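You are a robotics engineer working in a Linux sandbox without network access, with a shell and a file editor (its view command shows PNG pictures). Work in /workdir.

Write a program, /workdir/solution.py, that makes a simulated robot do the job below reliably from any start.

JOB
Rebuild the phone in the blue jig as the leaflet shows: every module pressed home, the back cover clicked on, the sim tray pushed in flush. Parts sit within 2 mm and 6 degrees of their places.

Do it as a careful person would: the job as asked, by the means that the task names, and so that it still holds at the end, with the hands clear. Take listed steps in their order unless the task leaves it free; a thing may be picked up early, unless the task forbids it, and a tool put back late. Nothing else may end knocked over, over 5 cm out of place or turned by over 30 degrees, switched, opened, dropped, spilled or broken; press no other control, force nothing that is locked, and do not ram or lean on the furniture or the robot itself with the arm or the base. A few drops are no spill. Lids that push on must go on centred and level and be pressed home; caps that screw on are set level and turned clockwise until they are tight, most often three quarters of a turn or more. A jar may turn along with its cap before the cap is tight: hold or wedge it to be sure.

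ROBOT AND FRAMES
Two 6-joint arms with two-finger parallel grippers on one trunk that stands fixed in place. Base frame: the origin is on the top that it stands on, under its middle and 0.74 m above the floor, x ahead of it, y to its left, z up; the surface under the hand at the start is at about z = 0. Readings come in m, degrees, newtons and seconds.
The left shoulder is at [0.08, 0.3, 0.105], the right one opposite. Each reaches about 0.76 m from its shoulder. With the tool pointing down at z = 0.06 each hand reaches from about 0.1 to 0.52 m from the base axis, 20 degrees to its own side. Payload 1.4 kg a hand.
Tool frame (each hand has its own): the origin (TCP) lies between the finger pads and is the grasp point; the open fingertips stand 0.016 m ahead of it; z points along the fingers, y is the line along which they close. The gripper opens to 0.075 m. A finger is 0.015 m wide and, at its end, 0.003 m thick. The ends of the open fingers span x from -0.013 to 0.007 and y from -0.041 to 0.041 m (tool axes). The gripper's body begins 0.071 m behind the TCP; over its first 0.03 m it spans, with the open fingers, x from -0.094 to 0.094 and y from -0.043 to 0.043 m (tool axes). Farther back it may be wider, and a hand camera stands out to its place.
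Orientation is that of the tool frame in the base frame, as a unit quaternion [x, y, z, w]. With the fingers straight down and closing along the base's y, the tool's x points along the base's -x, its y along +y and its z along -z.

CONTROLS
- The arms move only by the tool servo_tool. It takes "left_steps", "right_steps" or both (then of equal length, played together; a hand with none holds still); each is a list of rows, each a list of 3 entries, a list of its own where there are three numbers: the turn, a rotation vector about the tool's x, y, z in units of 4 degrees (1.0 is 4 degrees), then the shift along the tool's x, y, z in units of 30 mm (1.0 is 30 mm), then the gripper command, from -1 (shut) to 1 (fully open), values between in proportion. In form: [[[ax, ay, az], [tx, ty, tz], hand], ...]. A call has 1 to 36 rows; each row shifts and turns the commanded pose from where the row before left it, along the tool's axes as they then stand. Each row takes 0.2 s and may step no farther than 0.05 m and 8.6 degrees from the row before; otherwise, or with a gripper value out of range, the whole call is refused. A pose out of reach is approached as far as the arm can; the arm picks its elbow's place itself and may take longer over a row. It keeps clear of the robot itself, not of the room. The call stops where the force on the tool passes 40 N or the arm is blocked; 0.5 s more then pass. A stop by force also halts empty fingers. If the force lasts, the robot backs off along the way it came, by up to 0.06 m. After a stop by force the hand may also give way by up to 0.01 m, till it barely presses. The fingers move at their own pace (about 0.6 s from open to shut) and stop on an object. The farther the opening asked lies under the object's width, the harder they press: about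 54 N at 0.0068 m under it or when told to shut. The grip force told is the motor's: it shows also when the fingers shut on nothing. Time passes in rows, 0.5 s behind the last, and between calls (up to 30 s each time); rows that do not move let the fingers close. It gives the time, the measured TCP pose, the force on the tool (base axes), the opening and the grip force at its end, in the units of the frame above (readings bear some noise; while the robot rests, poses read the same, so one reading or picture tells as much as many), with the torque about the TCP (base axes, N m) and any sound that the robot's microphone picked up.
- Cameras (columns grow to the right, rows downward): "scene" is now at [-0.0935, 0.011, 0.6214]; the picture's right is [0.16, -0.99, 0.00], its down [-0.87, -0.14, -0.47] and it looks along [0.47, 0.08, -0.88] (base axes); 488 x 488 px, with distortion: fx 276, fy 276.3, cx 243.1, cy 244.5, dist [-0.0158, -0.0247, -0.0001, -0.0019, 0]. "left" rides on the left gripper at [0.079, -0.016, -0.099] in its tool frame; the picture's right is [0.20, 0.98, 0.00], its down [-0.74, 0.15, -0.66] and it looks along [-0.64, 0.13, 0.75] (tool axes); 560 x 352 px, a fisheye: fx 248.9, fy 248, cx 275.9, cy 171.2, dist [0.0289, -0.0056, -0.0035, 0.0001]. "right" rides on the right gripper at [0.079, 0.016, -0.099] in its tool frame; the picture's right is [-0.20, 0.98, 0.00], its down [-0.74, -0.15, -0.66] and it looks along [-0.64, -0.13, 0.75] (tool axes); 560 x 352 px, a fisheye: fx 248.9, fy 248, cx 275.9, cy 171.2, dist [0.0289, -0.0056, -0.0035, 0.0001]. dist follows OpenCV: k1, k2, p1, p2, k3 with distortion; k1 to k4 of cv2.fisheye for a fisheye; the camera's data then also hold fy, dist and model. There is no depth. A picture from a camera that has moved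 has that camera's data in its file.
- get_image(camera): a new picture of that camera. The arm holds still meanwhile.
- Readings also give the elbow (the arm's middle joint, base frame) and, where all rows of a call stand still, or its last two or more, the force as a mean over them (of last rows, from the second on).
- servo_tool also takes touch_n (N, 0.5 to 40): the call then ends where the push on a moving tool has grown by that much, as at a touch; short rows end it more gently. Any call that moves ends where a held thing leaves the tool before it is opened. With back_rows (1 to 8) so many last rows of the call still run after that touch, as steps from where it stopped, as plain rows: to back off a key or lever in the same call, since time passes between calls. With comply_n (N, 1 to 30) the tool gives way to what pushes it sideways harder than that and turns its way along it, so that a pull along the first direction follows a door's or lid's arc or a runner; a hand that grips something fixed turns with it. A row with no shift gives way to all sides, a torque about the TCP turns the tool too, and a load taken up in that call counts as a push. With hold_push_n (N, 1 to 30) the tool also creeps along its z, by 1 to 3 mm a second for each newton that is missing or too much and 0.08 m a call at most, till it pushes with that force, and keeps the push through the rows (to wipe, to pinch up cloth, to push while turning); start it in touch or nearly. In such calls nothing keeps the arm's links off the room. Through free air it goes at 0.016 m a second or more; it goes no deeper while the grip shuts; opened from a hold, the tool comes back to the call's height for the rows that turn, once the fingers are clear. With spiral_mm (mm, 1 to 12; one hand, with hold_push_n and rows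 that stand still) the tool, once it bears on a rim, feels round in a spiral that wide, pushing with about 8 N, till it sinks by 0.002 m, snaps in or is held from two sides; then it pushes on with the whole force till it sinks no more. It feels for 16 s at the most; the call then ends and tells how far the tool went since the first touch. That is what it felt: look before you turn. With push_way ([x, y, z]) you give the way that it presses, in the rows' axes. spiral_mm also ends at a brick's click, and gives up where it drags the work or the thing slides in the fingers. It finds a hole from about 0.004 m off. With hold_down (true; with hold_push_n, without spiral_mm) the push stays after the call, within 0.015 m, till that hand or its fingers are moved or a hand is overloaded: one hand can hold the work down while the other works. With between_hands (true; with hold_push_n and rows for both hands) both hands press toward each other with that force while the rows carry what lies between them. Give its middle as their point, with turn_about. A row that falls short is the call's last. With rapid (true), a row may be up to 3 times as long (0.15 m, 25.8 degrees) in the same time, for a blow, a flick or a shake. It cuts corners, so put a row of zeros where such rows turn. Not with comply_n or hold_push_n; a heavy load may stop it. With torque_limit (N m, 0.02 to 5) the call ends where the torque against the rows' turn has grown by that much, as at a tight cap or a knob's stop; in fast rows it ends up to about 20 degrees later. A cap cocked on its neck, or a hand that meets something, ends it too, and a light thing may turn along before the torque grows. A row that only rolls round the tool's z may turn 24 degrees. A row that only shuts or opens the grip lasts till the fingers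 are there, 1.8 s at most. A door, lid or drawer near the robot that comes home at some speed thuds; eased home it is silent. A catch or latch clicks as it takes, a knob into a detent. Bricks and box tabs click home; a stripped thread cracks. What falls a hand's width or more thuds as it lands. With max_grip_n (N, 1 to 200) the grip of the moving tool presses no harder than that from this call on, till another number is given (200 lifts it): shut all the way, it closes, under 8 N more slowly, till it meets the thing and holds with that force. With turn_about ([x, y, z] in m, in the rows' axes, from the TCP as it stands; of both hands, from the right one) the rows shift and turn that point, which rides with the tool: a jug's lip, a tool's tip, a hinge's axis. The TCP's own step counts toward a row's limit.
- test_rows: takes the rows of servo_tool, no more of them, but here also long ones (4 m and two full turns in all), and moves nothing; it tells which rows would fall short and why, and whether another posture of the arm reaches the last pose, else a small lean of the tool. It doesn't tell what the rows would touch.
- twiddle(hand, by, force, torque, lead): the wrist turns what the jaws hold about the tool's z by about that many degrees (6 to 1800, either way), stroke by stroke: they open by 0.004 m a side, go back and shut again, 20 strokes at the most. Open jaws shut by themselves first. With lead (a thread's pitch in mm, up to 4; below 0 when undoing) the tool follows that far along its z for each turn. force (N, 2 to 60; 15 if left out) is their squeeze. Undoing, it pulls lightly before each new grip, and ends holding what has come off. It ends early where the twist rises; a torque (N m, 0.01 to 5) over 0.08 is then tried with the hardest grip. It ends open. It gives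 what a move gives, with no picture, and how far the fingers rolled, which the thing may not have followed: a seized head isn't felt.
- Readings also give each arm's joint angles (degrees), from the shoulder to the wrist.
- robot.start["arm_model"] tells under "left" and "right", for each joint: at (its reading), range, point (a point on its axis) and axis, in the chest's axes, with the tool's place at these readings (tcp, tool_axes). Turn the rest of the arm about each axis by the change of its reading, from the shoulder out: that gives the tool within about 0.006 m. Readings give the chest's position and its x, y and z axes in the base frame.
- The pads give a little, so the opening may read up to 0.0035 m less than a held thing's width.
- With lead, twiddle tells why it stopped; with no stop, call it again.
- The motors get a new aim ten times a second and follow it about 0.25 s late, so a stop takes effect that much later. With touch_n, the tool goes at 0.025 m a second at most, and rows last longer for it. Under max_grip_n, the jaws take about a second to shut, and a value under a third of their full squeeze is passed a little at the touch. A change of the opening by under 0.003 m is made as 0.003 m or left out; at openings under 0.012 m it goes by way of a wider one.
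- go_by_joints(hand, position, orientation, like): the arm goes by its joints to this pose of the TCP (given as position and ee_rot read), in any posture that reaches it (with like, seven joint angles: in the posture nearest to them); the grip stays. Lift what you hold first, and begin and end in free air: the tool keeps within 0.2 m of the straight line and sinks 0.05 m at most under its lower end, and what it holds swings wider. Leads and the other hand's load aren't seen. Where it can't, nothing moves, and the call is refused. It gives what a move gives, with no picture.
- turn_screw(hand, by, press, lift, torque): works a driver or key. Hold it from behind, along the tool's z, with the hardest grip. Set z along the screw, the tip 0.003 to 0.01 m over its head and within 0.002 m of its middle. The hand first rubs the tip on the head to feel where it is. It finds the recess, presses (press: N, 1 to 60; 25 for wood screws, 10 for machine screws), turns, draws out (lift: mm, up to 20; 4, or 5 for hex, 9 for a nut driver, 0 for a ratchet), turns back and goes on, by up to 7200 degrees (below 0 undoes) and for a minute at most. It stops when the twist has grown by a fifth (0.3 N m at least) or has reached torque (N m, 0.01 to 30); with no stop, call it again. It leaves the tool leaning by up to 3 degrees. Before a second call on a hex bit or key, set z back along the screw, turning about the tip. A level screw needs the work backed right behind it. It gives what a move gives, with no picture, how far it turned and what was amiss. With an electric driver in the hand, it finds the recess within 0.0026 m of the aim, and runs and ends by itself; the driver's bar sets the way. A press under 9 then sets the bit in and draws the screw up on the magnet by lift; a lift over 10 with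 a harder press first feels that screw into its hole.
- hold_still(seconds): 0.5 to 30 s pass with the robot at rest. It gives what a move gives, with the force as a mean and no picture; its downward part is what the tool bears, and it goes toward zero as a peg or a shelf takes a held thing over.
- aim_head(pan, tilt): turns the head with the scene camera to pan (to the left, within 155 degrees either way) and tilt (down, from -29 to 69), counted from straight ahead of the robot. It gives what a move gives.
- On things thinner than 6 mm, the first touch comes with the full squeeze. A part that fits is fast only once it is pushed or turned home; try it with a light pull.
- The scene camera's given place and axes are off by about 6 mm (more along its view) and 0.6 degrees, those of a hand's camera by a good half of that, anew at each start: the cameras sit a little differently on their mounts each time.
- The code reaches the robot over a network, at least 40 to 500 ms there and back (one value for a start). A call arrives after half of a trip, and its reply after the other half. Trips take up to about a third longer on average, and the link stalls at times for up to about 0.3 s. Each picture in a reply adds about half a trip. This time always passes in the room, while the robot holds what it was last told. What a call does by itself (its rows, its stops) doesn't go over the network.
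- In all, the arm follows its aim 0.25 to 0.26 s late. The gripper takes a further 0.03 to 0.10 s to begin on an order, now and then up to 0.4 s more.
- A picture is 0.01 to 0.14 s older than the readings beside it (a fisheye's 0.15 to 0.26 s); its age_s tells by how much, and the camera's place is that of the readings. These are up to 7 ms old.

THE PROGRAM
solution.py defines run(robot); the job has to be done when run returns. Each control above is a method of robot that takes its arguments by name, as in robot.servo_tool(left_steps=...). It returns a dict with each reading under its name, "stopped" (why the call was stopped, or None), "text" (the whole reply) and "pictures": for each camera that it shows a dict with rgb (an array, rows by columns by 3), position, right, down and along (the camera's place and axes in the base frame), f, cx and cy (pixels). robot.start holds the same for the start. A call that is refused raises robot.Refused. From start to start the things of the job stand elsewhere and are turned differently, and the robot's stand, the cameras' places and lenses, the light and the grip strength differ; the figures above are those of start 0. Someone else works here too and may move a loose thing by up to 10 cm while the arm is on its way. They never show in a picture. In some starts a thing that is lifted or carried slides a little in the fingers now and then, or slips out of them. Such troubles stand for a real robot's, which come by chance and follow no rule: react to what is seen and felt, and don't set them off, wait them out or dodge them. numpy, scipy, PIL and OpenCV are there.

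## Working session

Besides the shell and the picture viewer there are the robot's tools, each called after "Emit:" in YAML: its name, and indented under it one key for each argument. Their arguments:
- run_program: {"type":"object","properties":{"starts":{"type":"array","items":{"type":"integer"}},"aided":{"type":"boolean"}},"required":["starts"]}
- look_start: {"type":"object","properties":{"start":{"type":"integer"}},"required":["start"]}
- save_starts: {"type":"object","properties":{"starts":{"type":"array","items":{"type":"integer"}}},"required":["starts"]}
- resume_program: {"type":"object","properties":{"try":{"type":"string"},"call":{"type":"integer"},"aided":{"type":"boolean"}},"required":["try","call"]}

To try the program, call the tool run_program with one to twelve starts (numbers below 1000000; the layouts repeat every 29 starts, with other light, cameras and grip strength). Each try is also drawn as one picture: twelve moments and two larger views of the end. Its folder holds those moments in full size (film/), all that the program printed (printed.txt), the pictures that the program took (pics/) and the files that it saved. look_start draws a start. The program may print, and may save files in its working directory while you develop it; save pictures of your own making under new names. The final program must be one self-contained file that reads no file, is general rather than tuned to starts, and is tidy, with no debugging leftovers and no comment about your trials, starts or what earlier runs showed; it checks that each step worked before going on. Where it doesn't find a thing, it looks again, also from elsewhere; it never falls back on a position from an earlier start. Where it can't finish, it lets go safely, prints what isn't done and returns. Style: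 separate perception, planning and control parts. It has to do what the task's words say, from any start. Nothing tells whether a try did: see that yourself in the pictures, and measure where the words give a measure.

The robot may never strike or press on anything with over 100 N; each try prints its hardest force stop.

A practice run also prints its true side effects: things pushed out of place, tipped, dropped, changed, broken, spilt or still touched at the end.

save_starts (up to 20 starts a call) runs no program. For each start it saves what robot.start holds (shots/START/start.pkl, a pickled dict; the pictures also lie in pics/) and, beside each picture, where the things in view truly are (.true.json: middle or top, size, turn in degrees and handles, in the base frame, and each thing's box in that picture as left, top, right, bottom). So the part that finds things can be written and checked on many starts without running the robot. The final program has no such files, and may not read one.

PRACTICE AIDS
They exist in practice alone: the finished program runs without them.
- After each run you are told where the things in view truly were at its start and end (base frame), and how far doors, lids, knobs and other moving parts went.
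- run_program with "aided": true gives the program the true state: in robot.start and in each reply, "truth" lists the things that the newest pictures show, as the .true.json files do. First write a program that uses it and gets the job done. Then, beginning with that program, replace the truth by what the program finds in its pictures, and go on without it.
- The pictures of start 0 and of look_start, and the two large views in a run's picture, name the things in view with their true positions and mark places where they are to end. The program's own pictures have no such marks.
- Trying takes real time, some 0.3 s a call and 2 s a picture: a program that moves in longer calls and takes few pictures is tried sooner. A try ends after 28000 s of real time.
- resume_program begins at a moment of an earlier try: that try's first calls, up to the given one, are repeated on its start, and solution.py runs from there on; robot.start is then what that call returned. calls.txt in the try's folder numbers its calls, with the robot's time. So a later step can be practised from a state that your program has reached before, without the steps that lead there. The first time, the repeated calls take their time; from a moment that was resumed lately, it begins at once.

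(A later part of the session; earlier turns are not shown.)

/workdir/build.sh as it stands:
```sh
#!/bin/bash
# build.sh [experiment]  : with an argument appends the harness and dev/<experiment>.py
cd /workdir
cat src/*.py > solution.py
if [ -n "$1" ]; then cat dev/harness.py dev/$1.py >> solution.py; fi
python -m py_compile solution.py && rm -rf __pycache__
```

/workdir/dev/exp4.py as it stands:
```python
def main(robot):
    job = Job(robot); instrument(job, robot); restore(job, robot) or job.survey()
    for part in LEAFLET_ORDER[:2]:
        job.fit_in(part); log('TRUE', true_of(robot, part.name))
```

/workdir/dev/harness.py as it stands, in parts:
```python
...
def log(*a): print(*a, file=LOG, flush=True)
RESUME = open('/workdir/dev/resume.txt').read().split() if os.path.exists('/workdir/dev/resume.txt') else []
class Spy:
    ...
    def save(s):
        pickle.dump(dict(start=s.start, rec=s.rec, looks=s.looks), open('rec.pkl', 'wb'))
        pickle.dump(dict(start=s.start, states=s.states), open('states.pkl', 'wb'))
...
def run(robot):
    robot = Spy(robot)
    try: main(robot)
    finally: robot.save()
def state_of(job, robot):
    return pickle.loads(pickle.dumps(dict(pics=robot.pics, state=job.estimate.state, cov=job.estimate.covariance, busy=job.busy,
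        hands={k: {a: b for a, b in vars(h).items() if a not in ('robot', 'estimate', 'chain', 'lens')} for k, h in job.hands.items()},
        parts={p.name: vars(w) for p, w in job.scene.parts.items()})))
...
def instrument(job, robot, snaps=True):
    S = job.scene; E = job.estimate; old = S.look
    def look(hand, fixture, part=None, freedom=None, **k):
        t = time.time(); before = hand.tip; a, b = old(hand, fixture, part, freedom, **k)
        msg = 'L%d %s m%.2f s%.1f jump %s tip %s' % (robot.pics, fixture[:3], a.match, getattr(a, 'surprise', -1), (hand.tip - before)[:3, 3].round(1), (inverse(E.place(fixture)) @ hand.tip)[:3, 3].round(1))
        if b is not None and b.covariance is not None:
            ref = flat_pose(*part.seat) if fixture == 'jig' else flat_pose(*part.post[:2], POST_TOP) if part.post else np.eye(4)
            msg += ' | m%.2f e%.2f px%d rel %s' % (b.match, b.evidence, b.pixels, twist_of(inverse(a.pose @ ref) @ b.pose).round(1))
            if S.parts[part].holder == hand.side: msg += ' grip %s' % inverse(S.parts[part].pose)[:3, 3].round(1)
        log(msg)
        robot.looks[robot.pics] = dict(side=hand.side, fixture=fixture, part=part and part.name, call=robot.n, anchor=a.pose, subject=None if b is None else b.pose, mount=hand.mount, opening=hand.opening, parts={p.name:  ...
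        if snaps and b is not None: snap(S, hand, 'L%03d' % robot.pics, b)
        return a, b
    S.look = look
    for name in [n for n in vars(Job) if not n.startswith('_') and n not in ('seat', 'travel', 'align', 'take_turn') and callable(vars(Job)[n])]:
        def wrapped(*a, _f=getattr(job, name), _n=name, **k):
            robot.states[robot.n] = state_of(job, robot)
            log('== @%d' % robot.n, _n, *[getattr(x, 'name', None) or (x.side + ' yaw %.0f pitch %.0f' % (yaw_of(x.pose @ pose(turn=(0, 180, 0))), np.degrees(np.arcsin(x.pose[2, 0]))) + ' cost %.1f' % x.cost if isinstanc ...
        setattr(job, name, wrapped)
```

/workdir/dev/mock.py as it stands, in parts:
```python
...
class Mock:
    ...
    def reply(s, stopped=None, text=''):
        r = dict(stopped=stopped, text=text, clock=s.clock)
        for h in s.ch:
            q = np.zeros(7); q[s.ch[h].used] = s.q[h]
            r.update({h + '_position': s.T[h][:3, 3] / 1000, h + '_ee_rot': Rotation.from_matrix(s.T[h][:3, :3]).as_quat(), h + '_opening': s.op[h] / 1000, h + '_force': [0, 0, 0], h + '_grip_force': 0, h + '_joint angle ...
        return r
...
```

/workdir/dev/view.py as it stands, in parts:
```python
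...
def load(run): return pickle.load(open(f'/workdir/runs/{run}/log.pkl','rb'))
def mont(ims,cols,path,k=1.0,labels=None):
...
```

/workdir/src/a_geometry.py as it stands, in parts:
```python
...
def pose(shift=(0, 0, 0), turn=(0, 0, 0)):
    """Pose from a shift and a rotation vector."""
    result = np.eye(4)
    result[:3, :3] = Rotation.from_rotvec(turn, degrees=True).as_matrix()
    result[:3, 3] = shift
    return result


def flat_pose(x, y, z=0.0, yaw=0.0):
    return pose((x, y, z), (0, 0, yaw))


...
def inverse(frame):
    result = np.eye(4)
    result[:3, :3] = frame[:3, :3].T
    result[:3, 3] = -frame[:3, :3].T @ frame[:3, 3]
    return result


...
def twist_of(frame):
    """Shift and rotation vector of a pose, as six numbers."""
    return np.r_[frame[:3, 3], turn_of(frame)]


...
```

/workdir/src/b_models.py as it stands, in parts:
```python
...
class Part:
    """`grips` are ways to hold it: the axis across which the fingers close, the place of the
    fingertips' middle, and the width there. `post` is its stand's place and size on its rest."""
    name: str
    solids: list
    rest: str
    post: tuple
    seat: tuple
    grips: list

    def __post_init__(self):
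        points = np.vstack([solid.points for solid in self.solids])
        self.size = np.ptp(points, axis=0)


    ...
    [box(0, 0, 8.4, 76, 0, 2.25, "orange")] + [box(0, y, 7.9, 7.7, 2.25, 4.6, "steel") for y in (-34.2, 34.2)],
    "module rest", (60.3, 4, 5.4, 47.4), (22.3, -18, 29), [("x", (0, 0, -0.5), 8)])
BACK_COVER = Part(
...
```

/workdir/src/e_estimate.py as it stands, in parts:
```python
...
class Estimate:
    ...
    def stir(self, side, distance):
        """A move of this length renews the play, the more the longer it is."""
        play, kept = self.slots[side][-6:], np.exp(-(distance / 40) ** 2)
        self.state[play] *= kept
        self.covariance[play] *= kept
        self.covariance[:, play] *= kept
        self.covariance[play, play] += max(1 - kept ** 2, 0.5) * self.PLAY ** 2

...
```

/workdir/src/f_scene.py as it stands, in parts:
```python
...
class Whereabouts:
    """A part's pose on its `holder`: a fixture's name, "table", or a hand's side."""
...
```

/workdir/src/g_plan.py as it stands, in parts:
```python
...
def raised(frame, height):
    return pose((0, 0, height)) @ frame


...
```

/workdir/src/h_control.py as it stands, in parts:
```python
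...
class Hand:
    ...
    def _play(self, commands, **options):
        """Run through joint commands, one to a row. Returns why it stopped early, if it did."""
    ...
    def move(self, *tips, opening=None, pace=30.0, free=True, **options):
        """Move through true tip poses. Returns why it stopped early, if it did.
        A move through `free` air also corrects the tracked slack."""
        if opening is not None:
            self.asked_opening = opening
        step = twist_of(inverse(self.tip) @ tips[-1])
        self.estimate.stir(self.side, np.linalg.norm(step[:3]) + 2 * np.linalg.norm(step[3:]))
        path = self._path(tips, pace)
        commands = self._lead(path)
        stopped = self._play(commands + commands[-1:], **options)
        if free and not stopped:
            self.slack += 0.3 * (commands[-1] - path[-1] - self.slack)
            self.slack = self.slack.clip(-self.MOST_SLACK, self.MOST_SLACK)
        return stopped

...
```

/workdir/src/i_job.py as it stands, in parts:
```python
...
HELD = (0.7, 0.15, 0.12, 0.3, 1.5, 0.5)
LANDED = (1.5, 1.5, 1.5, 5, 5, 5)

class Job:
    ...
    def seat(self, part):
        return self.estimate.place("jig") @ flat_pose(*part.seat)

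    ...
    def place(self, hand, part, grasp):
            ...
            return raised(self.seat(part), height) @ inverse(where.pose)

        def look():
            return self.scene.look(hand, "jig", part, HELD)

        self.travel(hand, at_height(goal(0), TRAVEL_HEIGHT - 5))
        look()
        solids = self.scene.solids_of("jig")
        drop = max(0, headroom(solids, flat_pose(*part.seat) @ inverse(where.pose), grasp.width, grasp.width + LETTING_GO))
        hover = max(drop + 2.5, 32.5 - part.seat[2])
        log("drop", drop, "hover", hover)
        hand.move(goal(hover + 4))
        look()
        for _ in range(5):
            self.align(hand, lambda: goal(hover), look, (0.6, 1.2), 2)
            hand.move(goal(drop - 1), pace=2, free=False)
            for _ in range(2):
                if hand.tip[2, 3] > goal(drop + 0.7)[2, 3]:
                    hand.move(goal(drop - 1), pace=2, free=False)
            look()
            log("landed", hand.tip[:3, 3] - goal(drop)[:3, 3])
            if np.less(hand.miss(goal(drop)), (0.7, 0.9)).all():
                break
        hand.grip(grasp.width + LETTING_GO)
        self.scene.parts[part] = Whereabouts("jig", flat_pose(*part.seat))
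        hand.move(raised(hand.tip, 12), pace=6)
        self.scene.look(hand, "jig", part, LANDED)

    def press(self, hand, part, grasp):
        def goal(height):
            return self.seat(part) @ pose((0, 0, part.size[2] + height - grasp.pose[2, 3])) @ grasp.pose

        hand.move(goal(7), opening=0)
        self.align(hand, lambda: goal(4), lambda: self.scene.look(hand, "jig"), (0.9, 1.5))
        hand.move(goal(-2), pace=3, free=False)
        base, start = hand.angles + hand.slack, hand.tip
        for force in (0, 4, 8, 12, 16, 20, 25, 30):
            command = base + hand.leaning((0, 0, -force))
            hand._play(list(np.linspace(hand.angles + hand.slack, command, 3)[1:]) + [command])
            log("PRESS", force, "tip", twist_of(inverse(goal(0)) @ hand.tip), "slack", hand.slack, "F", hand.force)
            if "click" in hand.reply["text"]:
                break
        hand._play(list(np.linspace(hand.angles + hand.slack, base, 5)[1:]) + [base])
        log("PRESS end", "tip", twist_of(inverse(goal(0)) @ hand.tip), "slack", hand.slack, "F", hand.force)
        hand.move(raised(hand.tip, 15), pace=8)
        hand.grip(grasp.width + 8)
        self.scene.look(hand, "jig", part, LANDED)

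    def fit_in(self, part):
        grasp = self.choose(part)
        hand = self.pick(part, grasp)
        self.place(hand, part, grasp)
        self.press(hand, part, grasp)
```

View /workdir/pics/a.png

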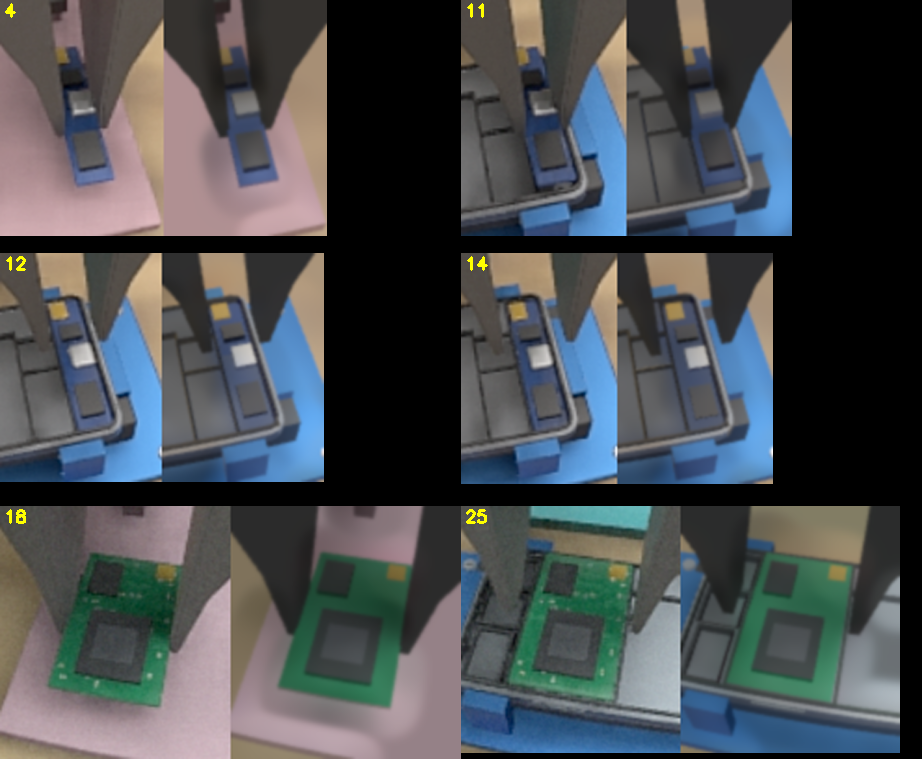

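```bash
cd /workdir
python - <<'E'
p='/workdir/src/h_control.py'; s=open(p).read()
s=s.replace('''        self.asked_opening = opening
        self._play([self.angles + self.slack] * rows,''','''        self.asked_opening = opening
        self.estimate.stir(self.side, 5)
        self._play([self.angles] * rows,''')
open(p,'w').write(s)
p='/workdir/src/b_models.py'; s=open(p).read()
s=s.replace('''    grips: list

''','''    grips: list
    presses: tuple = ((0, 0),)

''')
s=s.replace('''[("x", (0, 0, -0.5), 8)])''','''[("x", (0, 0, -0.5), 8.4)], ((0, -34.2), (0, 34.2)))''')
open(p,'w').write(s)
p='/workdir/src/i_job.py'; s=open(p).read()
s=s.replace("drop = max(0, headroom","drop = max(PROUD, headroom").replace("LANDED = (1.5, 1.5, 1.5, 5, 5, 5)","LANDED = (1.5, 1.5, 0.5, 3, 3, 5)\nPROUD = 1.2")
s=s.replace('''        self.scene.parts[part] = Whereabouts("jig", flat_pose(*part.seat))''','''        self.scene.parts[part] = Whereabouts("jig", raised(flat_pose(*part.seat), PROUD))''')
s=s.replace('''    def press(self, hand, part, grasp):
        def goal(height):
            return self.seat(part) @ pose((0, 0, part.size[2] + height - grasp.pose[2, 3])) @ grasp.pose
''','''    def press(self, hand, part, grasp, spot):
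        def goal(height):
            return self.seat(part) @ pose((*spot, part.size[2] + height - grasp.pose[2, 3])) @ grasp.pose
''')
s=s.replace('''        for force in (0, 4, 8, 12, 16, 20, 25, 30):''','''        for force in (0, 6, 10, 14, 18, 22, 26, 30):''')
s=s.replace('''            log("PRESS", force, "tip", twist_of(inverse(goal(0)) @ hand.tip), "slack", hand.slack, "F", hand.force)
            if "click" in hand.reply["text"]:''','''            if force == 0 or "heard" in hand.reply["text"] or force == 30:
                log("PRESS", force, "tip", twist_of(inverse(goal(0)) @ hand.tip).round(1), "F", hand.force, hand.reply.get("heard"))
            if "heard" in hand.reply["text"]:''')
s=s.replace('''        log("PRESS end", "tip", twist_of(inverse(goal(0)) @ hand.tip), "slack", hand.slack, "F", hand.force)''','''        log("PRESS end", "tip", twist_of(inverse(goal(0)) @ hand.tip).round(1))''')
s=s.replace('''        self.press(hand, part, grasp)''','''        for spot in part.presses:
            self.press(hand, part, grasp, spot)
        self.scene.parts[part] = Whereabouts("jig", flat_pose(*part.seat))''')
open(p,'w').write(s)
p='/workdir/dev/harness.py'; s=open(p).read()
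s=s.replace("    try: main(robot)\n    finally: robot.save()","    try: main(robot)\n    finally:\n        if JOB: robot.states[robot.n] = state_of(JOB[0], robot); log('== @%d end' % robot.n)\n        robot.save()")
s=s.replace("    S = job.scene; E = job.estimate; old = S.look","    JOB.append(job); S = job.scene; E = job.estimate; old = S.look")
s=s.replace("RESUME = ","JOB = []\nRESUME = ",1)
open(p,'w').write(s)
E
sed -i 's/LEAFLET_ORDER\[:2\]/LEAFLET_ORDER[:11]/' dev/exp4.py; ./build.sh exp4
```

```text
(no output)
```

Emit:
run_program:
  starts: [1]
  aided: true

```text
start 1: the program ran to its end; ended at 772 s after 625 calls; force stops 0; side effects: none; picture: runs/015_start1/film.png
truly, at the start (base frame, m): earpiece middle [0.404, 0.253, 0.017], turned -88.0 degrees; vibration motor middle [0.353, -0.192, 0.017], turned -74.0 degrees; phone battery middle [0.288, -0.184, 0.017], turned -74.0 degrees; loaded sim tray middle [0.347, 0.225, 0.015], turned -88.0 degrees; main board middle [0.299, 0.282, 0.016], turned -88.0 degrees; shield plate middle [0.29, 0.224, 0.015], turned -88.0 degrees; radio shield middle [0.406, 0.215, 0.015], turned -88.0 degrees; large camera middle [0.361, 0.29, 0.018], turned -88.0 degrees; small camera middle [0.403, 0.291, 0.018], turned -88.0 degrees; port board middle [0.307, -0.247, 0.016], turned -74.0 degrees; loudspeaker middle [0.364, -0.231, 0.017], turned -74.0 degrees; link strip middle [0.395, -0.174, 0.017], turned -74.0 degrees; back cover middle [0.416, 0.036, 0.004], turned -89.0 degrees; board rest middle [0.344, 0.253, 0.008], turned -88.0 degrees; thumb nut middle [0.418, 0.39, 0.015], turned 90.0 degrees; beeper middle [0.362, 0.394, 0.014], turned -90.0 degrees
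truly, at the end (base frame, m): earpiece middle [0.301, 0.074, 0.028], turned -90.0 degrees; vibration motor middle [0.324, -0.024, 0.028], turned -82.0 degrees; phone battery middle [0.312, 0.008, 0.028], turned -90.0 degrees; loaded sim tray middle [0.347, 0.225, 0.015], turned -88.0 degrees; main board middle [0.318, 0.049, 0.029], turned -90.0 degrees; shield plate middle [0.308, 0.049, 0.031], turned -89.0 degrees; radio shield middle [0.333, 0.057, 0.031], turned -92.0 degrees; large camera middle [0.336, 0.075, 0.028], turned -92.0 degrees; small camera middle [0.32, 0.075, 0.028], turned -92.0 degrees; port board middle [0.318, -0.037, 0.027], turned -90.0 degrees; loudspeaker middle [0.304, -0.024, 0.028], turned -90.0 degrees; link strip middle [0.34, 0.002, 0.032], turned -88.0 degrees; back cover middle [0.416, 0.036, 0.004], turned -89.0 degrees; open phone frame middle [0.318, 0.02, 0.026], turned -90.0 degrees; socket clamp middle [0.272, 0.408, 0.016], turned -90.0 degrees; coin battery middle [0.332, 0.394, 0.016], turned -90.0 degrees
```

```bash
cd /workdir; grep -v "^   #" runs/015_start1/log.txt | awk '/^L/{last=$0; if (show) {print; show=0}; next} /== .*(choose|fit_in)/{next} /== .*(place|press)/{print "   " last} /TRUE/{print "   " last} {print}' | sed 's/jump \[[^]]*\] //' | cut -c1-170;  grep NOTE runs/015_start1/log.txt | grep -v heard | cut -c1-250
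```

```text
== @0 survey
== @2 pick port board right yaw 0 pitch -0 cost 1.2
   L4 mod m0.91 s0.9 tip [-44.2 -41.8  13.2] | m0.79 e0.79 px1138 rel [ 0.2  0.3 -0.   0.   0.  -0.5]
== @12 place  port board right yaw 0 pitch -0 cost 1.2
drop 5.664266354028882 hover 8.164266354028882
landed [1.7  0.17 0.37]
landed [1.01 0.09 0.55]
landed [0.01 0.32 0.56]
   L14 jig m0.87 s1.6 tip [  1.8 -55.8  41.7] | m0.93 e0.46 px1077 rel [ 0.2 -0.6  0.7  0.4 -1.  -0.6]
== @46 press  port board right yaw 0 pitch -0 cost 1.2 
PRESS 0 tip [ 0.2 -0.2 -1.2  0.1  0.   0. ] F [-0.1 -0.1  1.1] None
PRESS 18 tip [ 1.4  0.9  0.9 -0.3  0.6 -0. ] F [ 1.7  0.1 17.8] snap
PRESS end tip [ 0.8  1.2 -0.2 -0.5  0.2 -0.1]
   L16 jig m0.87 s2.3 tip [ -0.1 -56.2  44.8] | m0.93 e0.37 px922 rel [-0.3 -0.3  0.2  2.6 -0.  -0.8]
TRUE (array([318., -37.,  27.]), 0.0, 0, array([25., 30.]))
== @63 pick main board left yaw 0 pitch -0 cost 0.8
   L20 boa m0.89 s0.7 tip [-44.8  30.3  12.6] | m0.83 e0.79 px3115 rel [-0.   0.3 -0.   0.   0.1 -0.3]
== @72 place  main board left yaw 0 pitch -0 cost 0.8
drop 2.5896115529900605 hover 5.0896115529900605
landed [-0.03 -0.08 -0.1 ]
   L26 jig m0.90 s1.2 tip [ 0.6 29.2 41. ] | m0.70 e0.49 px3103 rel [ 0.1  0.   1.  -0.1 -0.5 -0.5]
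== @87 press  main board left yaw 0 pitch -0 cost 0.8 
PRESS 0 tip [ 0.6  0.6 -0.  -0.  -0.1  0.2] F [ 0.5 -0.2  1.6] None
PRESS 18 tip [ 2.3  0.3  3.5 -0.1  1.1 -0.1] F [ 0.9  0.5 17.1] snap
PRESS end tip [ 2.1 -0.   1.   0.2  1.  -0.2]
   L28 jig m0.89 s2.2 tip [-1.1 30.2 46.3] | m0.82 e0.30 px2959 rel [-0.4  0.   0.2  0.6 -0.1  0.2]
TRUE (array([318.,  49.,  29.]), 0.0, 0, array([28., 31.]))
== @101 pick radio shield left yaw 0 pitch -0 cost 0.3
   L32 boa m0.86 s1.3 tip [ 60.7 -40.6  14.5] | m0.89 e0.45 px357 rel [ 0.3 -0.1 -0.  -0.   0.   1.1]
== @110 place  radio shield left yaw 0 pitch -0 cost 0.3
drop 1.2 hover 3.7
landed [-0.5  -0.17  0.8 ]
   L38 jig m0.90 s1.9 tip [17.  37.4 44.2] | m0.85 e0.64 px610 rel [ 0.8 -0.1  1.2  0.9 -2.8 -1.6]
== @125 press  radio shield left yaw 0 pitch -0 cost 0.3 
PRESS 0 tip [-0.7  0.2 -1.3  0.1 -0.2  0.1] F [-0.2 -0.3  2. ] None
PRESS 10 tip [-0.3  0.1  1.3  0.  -0.1 -0. ] F [ 2.7 -0.7 12.6] snap
PRESS end tip [-0.3  0.  -0.1  0.  -0.2 -0. ]
   L40 jig m0.89 s1.4 tip [15.4 36.9 46.4] | m0.85 e0.54 px706 rel [ 0.4 -0.4  1.4 -2.2 -9.9 -2.3]
TRUE (array([333.,  57.,  31.]), -2.0, 0, array([29., 32.]))
== @137 pick shield plate left yaw 0 pitch -0 cost 0.0
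   L44 boa m0.78 s1.7 tip [-54.6 -29.4  13.7] | m0.77 e0.08 px909 rel [ 0.7 -1.2 -0.   0.   0.   1.7]
== @148 place  shield plate left yaw 0 pitch -0 cost 0.0
drop 1.2 hover 3.7
landed [-0.38 -0.34  1.43]
landed [-0.3  -0.23  1.77]
landed [-0.5  -0.22  1.46]
landed [-0.38 -0.29  1.4 ]
landed [-0.35 -0.28  1.4 ]
   L59 jig m0.91 s3.9 tip [-4.2 31.4 42.3] | m0.91 e0.66 px1238 rel [ 0.3  0.2  1.1  0.5 -1.5  0.9]
== @205 press  shield plate left yaw 0 pitch -0 cost 0.0 
PRESS 0 tip [-1.  -0.6 -1.1  0.1 -0.2  0.1] F [ 0.1 -0.1  1.4] None
PRESS 22 tip [ 0.6 -1.   3.1  0.7  0.6 -0. ] F [ 1.2 -0.5 20.4] snap
PRESS end tip [-0.  -1.3  0.   0.8  0.4 -0.1]
   L61 jig m0.91 s1.9 tip [-9.1 27.9 46.9] | m0.91 e0.69 px1284 rel [-0.2 -0.2  0.7 -0.3  0.3  1.2]
TRUE (array([308.,  49.,  31.]), 1.0, 0, array([29., 32.]))
== @222 pick earpiece left yaw 0 pitch -0 cost 0.0
   L66 boa m0.80 s0.5 tip [61.2 -2.2 17.2] | m0.80 e0.68 px324 rel [ 0.8  0.1 -0.   0.  -0.  -2.2]
== @234 place  earpiece left yaw 0 pitch -0 cost 0.0
drop 1.655978123020855 hover 7.300000000000001
landed [ 0.54  0.52 -0.91]
landed [ 0.4   0.1  -0.49]
   L73 jig m0.92 s0.7 tip [-15.5  54.   41.9] | m0.96 e0.83 px585 rel [-1.   0.1  1.1  0.3  1.5  0.4]
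== @254 press  earpiece left yaw 0 pitch -0 cost 0.0 
PRESS 0 tip [-0.5 -1.2  0.5  0.1 -0.   0.1] F [ 0.9 -0.5  1. ] None
PRESS 30 tip [ 2.5 -0.2  5.4 -0.4  1.  -0. ] F [ 1.9 -0.4 27.7] None
PRESS end tip [ 0.7 -1.9  0.4  0.3  0.4 -0. ]
   L75 jig m0.92 s1.9 tip [-16.2  52.9  46.3] | m0.96 e0.86 px670 rel [-1.5  0.2  1.5  1.3  1.6  0.6]
TRUE (array([301.,  75.,  28.]), 0.0, 0, array([25., 31.]))
== @271 pick small camera left yaw 0 pitch -0 cost 0.0
   L82 boa m0.88 s0.9 tip [61.3 36.4 17.6] | m0.79 e0.79 px319 rel [ 1.1  0.5 -0.   0.   0.  -5.5]
== @294 place  small camera left yaw 0 pitch -0 cost 0.0
drop 1.5241903453952474 hover 7.399999999999999
landed [ 0.78 -0.09 -0.17]
landed [0.47 0.19 0.46]
   L89 jig m0.91 s1.4 tip [ 2.6 55.6 42.6] | m0.88 e0.67 px481 rel [-0.1  0.1  1.4  0.6  1.1 -2.6]
== @311 press  small camera left yaw 0 pitch -0 cost 0.0 
PRESS 0 tip [ 0.1  0.3 -1.1 -0.1 -0.   0. ] F [ 1.9 -0.4  2.8] None
PRESS 14 tip [ 1.1 -0.   2.1 -0.1  0.4  0. ] F [ 1.1  0.4 13.1] snap
PRESS end tip [ 1.1 -0.5  0.3  0.1  0.3 -0.1]
   L91 jig m0.90 s1.9 tip [ 1.8 55.5 48. ] | m0.90 e0.69 px498 rel [-1.1 -0.2  1.5 -0.6  1.9 -3.8]
TRUE (array([320.,  75.,  28.]), -2.0, 0, array([25., 32.]))
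== @324 pick large camera left yaw 0 pitch -0 cost 0.0
   L96 boa m0.78 s1.5 tip [18.  35.4 16.5] | m0.86 e0.67 px390 rel [ 0.5 -0.5 -0.   0.   0.  -4.6]
== @335 place  large camera left yaw 0 pitch -0 cost 0.0
drop 5.1856934654844835 hover 7.899999999999999
landed [ 0.93  0.47 -0.73]
landed [-0.   -0.04 -1.9 ]
landed [-0.09  0.36 -2.5 ]
landed [ 0.38 -0.04 -2.1 ]
landed [ 0.27 -0.05 -0.42]
   L111 jig m0.88 s1.7 tip [17.9 55.5 43.3] | m0.90 e0.61 px532 rel [-0.3  0.3  1.3  2.6  1.4 -1.1]
== @371 press  large camera left yaw 0 pitch -0 cost 0.0 
PRESS 0 tip [-0.2 -0.3 -0.8 -0.   0.1 -0.1] F [ 1.  -0.2  2.3] None
PRESS 14 tip [ 1.2 -0.9  2.4  0.1  0.5 -0.1] F [ 1.1  0.7 13.4] snap
PRESS end tip [ 0.8 -0.8  0.3  0.1  0.4  0. ]
   L113 jig m0.88 s1.3 tip [18.9 55.3 46.6] | m0.91 e0.56 px572 rel [-0.8  0.5  1.5  6.8  0.   1. ]
TRUE (array([336.,  74.,  28.]), -2.0, 0, array([25., 32.]))
== @385 pick vibration motor right yaw 0 pitch -0 cost 2.3
   L117 mod m0.89 s0.9 tip [14.6 -2.1 17.5] | m0.76 e0.71 px205 rel [ 0.8 -0.5  0.   0.  -0.   0.9]
== @395 place  vibration motor right yaw 0 pitch -0 cost 2.3
drop 1.2 hover 7.0
landed [-0.58  0.    0.01]
   L123 jig m0.90 s1.4 tip [  5.2 -43.4  40.6] | m0.87 e0.57 px434 rel [-1.8  0.3  1.   0.   9.1 -1.5]
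== @412 press  vibration motor right yaw 0 pitch -0 cost 2.3 
PRESS 0 tip [ 1.1 -0.3 -1.9  0.   0.1 -0.1] F [1.6 0.5 3.6] None
PRESS 30 tip [ 5.3 -1.2  2.5 -0.4  2.3  0.2] F [ 1.6 -1.7 26.5] None
PRESS end tip [ 2.3 -0.  -1.6 -0.3  0.9  0.2]
   L125 jig m0.90 s1.5 tip [  4.6 -44.3  47.8] | m0.91 e0.45 px472 rel [-3.   0.1  1.1 -1.6 12.5 -2.5]
TRUE (array([322., -24.,  29.]), 0.0, 14, array([24., 33.]))
== @429 pick loudspeaker right yaw 0 pitch -0 cost 1.3
   L129 mod m0.79 s0.7 tip [ 14.3 -41.3  18. ] | m0.90 e0.71 px521 rel [-0.1  0.5 -0.   0.   0.  -0.5]
== @439 place  loudspeaker right yaw 0 pitch -0 cost 1.3
drop 1.2 hover 7.100000000000001
landed [ 0.78 -0.24  1.86]
landed [-0.12 -1.57  0.01]
landed [-0.06 -1.55 -0.4 ]
landed [-0.55 -1.58 -0.11]
landed [-0.81 -1.37  0.65]
   L144 jig m0.90 s0.6 tip [-14.  -42.8  43. ] | m0.93 e0.44 px818 rel [-0.5  0.2  1.2  0.8 -1.7  0. ]
== @497 press  loudspeaker right yaw 0 pitch -0 cost 1.3 
PRESS 0 tip [-0.8  1.5 -0.8 -0.4 -0.1 -0. ] F [1.3 0.  2.2] None
PRESS 18 tip [ 0.3  1.6  1.4 -0.5  0.2  0. ] F [ 1.5  1.  17.1] snap
PRESS end tip [ 0.3  2.2  0.7 -0.7  0.2  0.1]
   L146 jig m0.90 s1.1 tip [-14.2 -41.7  46.1] | m0.93 e0.34 px967 rel [-1.1 -0.1  1.1 -1.1  1.1 -1.1]
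TRUE (array([304., -23.,  28.]), -1.0, 0, array([25., 31.]))
== @512 pick battery right yaw 90 pitch -0 cost 5.5
   L150 mod m0.85 s1.2 tip [-47.   24.2  16.2] | m0.85 e0.59 px1972 rel [-1.   0.2  0.  -0.  -0.  -0.1]
== @521 place  battery right yaw 90 pitch -0 cost 5.5
drop 2.173449785433615 hover 7.100000000000001
landed [ 0.72  0.18 -0.12]
landed [0.29 0.07 0.04]
   L157 jig m0.87 s1.8 tip [ -3.8 -11.5  44.9] | m0.92 e0.68 px1979 rel [-0.2 -1.   1.9 -1.2  0.7 -0.5]
== @544 press  battery right yaw 90 pitch -0 cost 5.5 
PRESS 0 tip [-0.3  0.5 -0.2 -0.2  0.   0.1] F [0.6 1.2 1.5] None
PRESS 30 tip [ 3.2  1.6  3.1  0.2  1.5 -0.1] F [-0.9  1.4 25.7] None
PRESS end tip [-0.7  1.6 -0.4  0.3  0.  -0.3]
   L162 jig m0.88 s1.1 tip [ -6.5 -12.4  46.1] | m0.92 e0.64 px2123 rel [-0.3 -1.1  1.6 -0.8  1.9  0.7]
TRUE (array([312.,   8.,  28.]), 0.0, 0, array([25., 31.]))
== @569 pick link strip right yaw 90 pitch -5 cost 7.1
   L166 mod m0.86 s0.9 tip [60.9  5.2 14.4] | m0.91 e0.74 px881 rel [ 0.5  0.5  0.   0.1  0.  -0. ]
== @579 place  link strip right yaw 90 pitch -5 cost 7.1
drop 2.525535399223571 hover 5.025535399223571
landed [ 0.21  0.11 -0.01]
   L171 jig m0.88 s2.4 tip [ 23.2 -17.5  43.4] | m0.94 e0.51 px1276 rel [ 0.1 -0.3  0.9  0.5  1.1 -0.3]
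== @590 press  link strip right yaw 90 pitch -5 cost 7.1 
PRESS 0 tip [-0.2 -0.9  0.1  0.1  0.   0.1] F [1.6 0.8 3.2] None
PRESS 30 tip [ 3.4  0.1  5.6  0.1  1.5 -0.1] F [ 0.1  0.7 27.6] None
PRESS end tip [-0.3 -1.7  0.2  0.8  0.4 -0.1]
   L173 jig m0.87 s1.7 tip [ 23.4 -51.8  49.9] | m0.90 e0.49 px809 rel [ 0.2 -0.6  1.  -0.5 -1.6  1.6]
== @606 press  link strip right yaw 90 pitch -5 cost 7.1 
PRESS 0 tip [-0.6 -0.7 -0.2  0.5 -0.1 -0.1] F [-0.8 -0.3  0.2] None
PRESS 30 tip [ 3.5  0.5  4.3  0.4  1.5 -0.3] F [-0.6  0.2 27.8] None
PRESS end tip [ 0.  -1.  -0.4  1.   0.4 -0.5]
   L175 jig m0.89 s0.8 tip [23.  16.6 46.8] | m0.91 e0.50 px1886 rel [-0.1  0.4  0.1  0.2  0.8  2.6]
TRUE (array([340.,   2.,  32.]), 2.0, 1, array([28., 35.]))
== @625 end
```

```bash
cd /workdir; grep -n "heard" runs/015_start1/log.txt | cut -c1-20,90-200; python - <<'E'
import pickle,numpy as np
d=pickle.load(open('/workdir/runs/015_start1/rec.pkl','rb'))
first={};last={}
for n,k,r in [(0,0,d['start'])]+d['rec']:
    for t in r.get('truth') or []:
        first.setdefault(t['name'],t); last[t['name']]=t
print(first['link strip'])
for n in first: print(n, first[n]['size'], first[n]['foot_top_z'], last[n]['foot_top_z'], last[n]['tilt'], last[n]['centre'])
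E
python - <<'E'
import sys; sys.path.insert(0,'/workdir/dev')
from view import *
import cv2
I=(116,117,119,122,123,125,129,135,165,171,173,175)
mont([cv2.imread('/workdir/runs/015_start1/L%03d.png'%i)[...,::-1] for i in I[:8]],3,'/workdir/pics/a.png',0.9,I)
E
```

```text
83:   #57 servo righ']
145:   #96 servo lefp']
204:   #132 servo leap']
325:   #217 servo lenap']
481:   #319 servo lep']
578:   #379 servo leap']
765:   #507 servo rinap']
{'name': 'link strip', 'centre': [0.395, -0.174, 0.017], 'size': [0.076, 0.008, 0.005], 'yaw': -74.0, 'tilt': 0, 'foot_top_z': [0.014, 0.019]}
earpiece [0.01, 0.017, 0.006] [0.014, 0.02] [0.025, 0.031] 0 [0.301, 0.074, 0.028]
vibration motor [0.012, 0.012, 0.006] [0.014, 0.02] [0.025, 0.031] 0 [0.324, -0.024, 0.028]
phone battery [0.047, 0.043, 0.006] [0.014, 0.02] [0.025, 0.031] 0 [0.312, 0.008, 0.028]
loaded sim tray [0.016, 0.03, 0.002] [0.014, 0.016] [0.014, 0.016] 0 [0.347, 0.225, 0.015]
main board [0.032, 0.054, 0.003] [0.014, 0.017] [0.028, 0.031] 0 [0.318, 0.049, 0.029]
shield plate [0.022, 0.026, 0.003] [0.014, 0.017] [0.029, 0.032] 0 [0.308, 0.049, 0.031]
radio shield [0.013, 0.017, 0.003] [0.014, 0.017] [0.029, 0.032] 0 [0.333, 0.057, 0.031]
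large camera [0.013, 0.013, 0.008] [0.014, 0.022] [0.025, 0.032] 0 [0.336, 0.075, 0.028]
small camera [0.012, 0.012, 0.008] [0.014, 0.022] [0.025, 0.032] 0 [0.32, 0.075, 0.028]
port board [0.011, 0.054, 0.005] [0.014, 0.019] [0.025, 0.03] 0 [0.318, -0.037, 0.027]
loudspeaker [0.012, 0.026, 0.007] [0.014, 0.021] [0.025, 0.031] 0 [0.304, -0.024, 0.028]
link strip [0.076, 0.008, 0.005] [0.014, 0.019] [0.028, 0.035] 1 [0.34, 0.002, 0.032]
back cover [0.132, 0.06, 0.008] [0.0, 0.008] [0.0, 0.008] 0 [0.416, 0.036, 0.004]
board rest [0.12, 0.17, 0.016] [0.0, 0.016] [0.0, 0.016] 0 [0.344, 0.253, 0.008]
thumb nut [0.022, 0.022, 0.03] [0.0, 0.03] [0.0, 0.03] 0 [0.418, 0.39, 0.015]
beeper [0.014, 0.014, 0.016] [0.006, 0.022] [0.006, 0.022] 0 [0.362, 0.394, 0.014]
socket clamp [0.056, 0.056, 0.006] [0.014, 0.019] [0.014, 0.019] 0 [0.272, 0.408, 0.016]
coin battery [0.02, 0.02, 0.003] [0.014, 0.017] [0.014, 0.017] 0 [0.332, 0.394, 0.016]
chip rest [0.14, 0.14, 0.02] [0.0, 0.02] [0.0, 0.02] 0 [0.308, 0.44, 0.01]
module rest [0.12, 0.17, 0.014] [0.0, 0.014] [0.0, 0.014] 0 [0.339, -0.194, 0.007]
open phone frame [0.132, 0.06, 0.008] [0.022, 0.03] [0.022, 0.03] 0 [0.318, 0.02, 0.026]
```

View /workdir/pics/a.png

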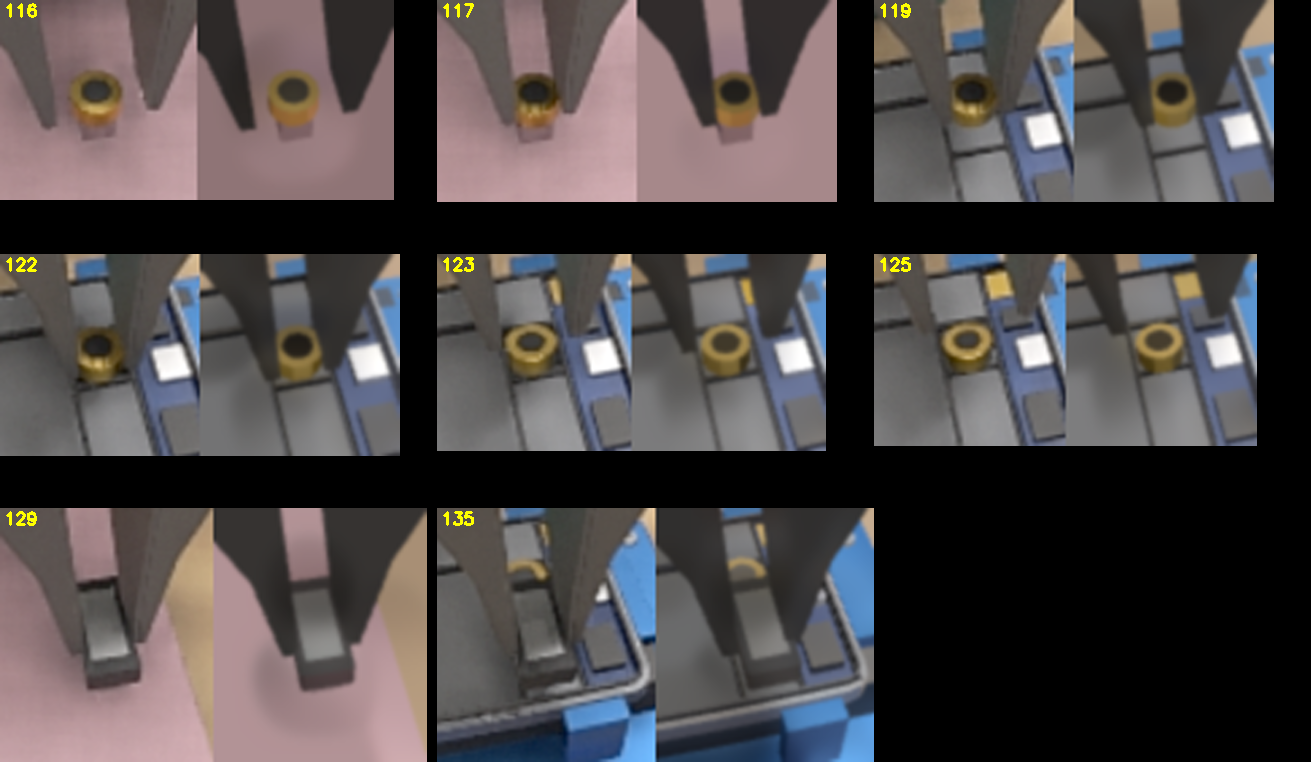

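```bash
cd /workdir; python - <<'E'
import sys; sys.path.insert(0,'/workdir/dev')
from view import *
import cv2
I=(165,171,173,175)
a=cv2.imread('/workdir/runs/015_start1/film.png')[...,::-1]
ims=[cv2.imread('/workdir/runs/015_start1/L%03d.png'%i)[...,::-1] for i in I]
ims=[i[:,:i.shape[1]//2] for i in ims]
mont(ims,4,'/workdir/pics/a.png',1.0,I)
cv2.imwrite('/workdir/pics/b.png',a[600:,:,::-1])
E
ls runs/00[2-5]*/pics | head -30
```

```text
runs/002_start1/pics:
000_left.json
000_left.png
000_right.json
000_right.png
000_scene.json
000_scene.png

runs/003_start1/pics:
000_left.json
000_left.png
000_right.json
000_right.png
000_scene.json
000_scene.png
005_right.json
005_right.png
007_right.json
007_right.png
009_right.json
009_right.png
012_right.json
012_right.png
014_right.json
014_right.png
016_right.json
016_right.png
019_right.json
019_right.png
021_right.json
```

View /workdir/pics/a.png

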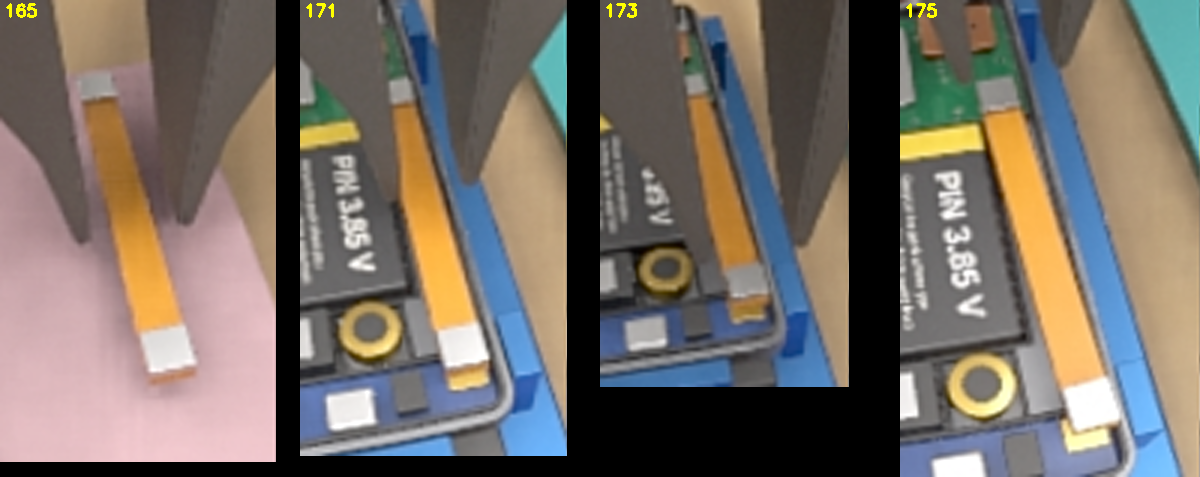

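View /workdir/pics/b.png

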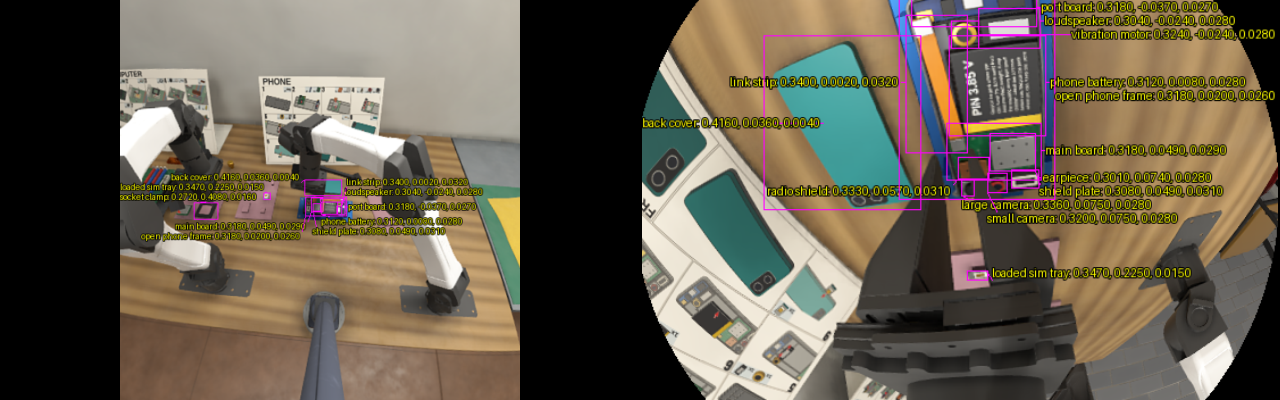

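```bash
cd /workdir; python - <<'E'
import sys,glob; sys.path.insert(0,'/workdir/dev')
from view import *
import cv2
fs=[f for r in ('003','004','005') for f in sorted(glob.glob('/workdir/runs/%s*/pics/*.png'%r)) if '000_' not in f]
sc=[]
for f in fs:
    a=cv2.imread(f).astype(int); w=((a.min(2)>170)&(np.ptp(a,axis=2)<40)).mean(); sc.append((w,f))
sc.sort(reverse=True); print(len(fs)); top=[f for w,f in sc[:12]]
mont([cv2.imread(f)[...,::-1] for f in top],4,'/workdir/pics/a.png',0.5,[f[14:17]+f[-14:-4] for f in top])
E
```

```text
122
```

View /workdir/pics/a.png

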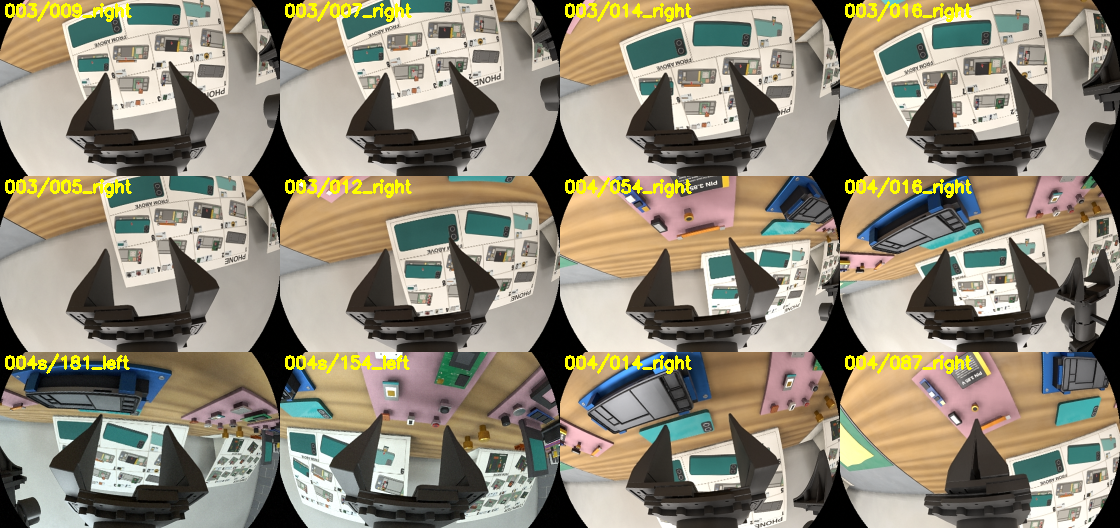

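```bash
cd /workdir; python - <<'E'
import cv2,numpy as np
a=cv2.imread('/workdir/runs/003_start1/pics/009_right.png')[::-1,::-1]
b=cv2.imread('/workdir/runs/003_start1/pics/016_right.png')[::-1,::-1]
o=np.vstack([cv2.resize(a[160:290,140:420],None,fx=4.2,fy=4.2,interpolation=cv2.INTER_LANCZOS4),cv2.resize(b[150:260,170:450],None,fx=4.2,fy=4.2,interpolation=cv2.INTER_LANCZOS4)])
cv2.imwrite('/workdir/pics/a.png',o)
E
```

```text
(no output)
```

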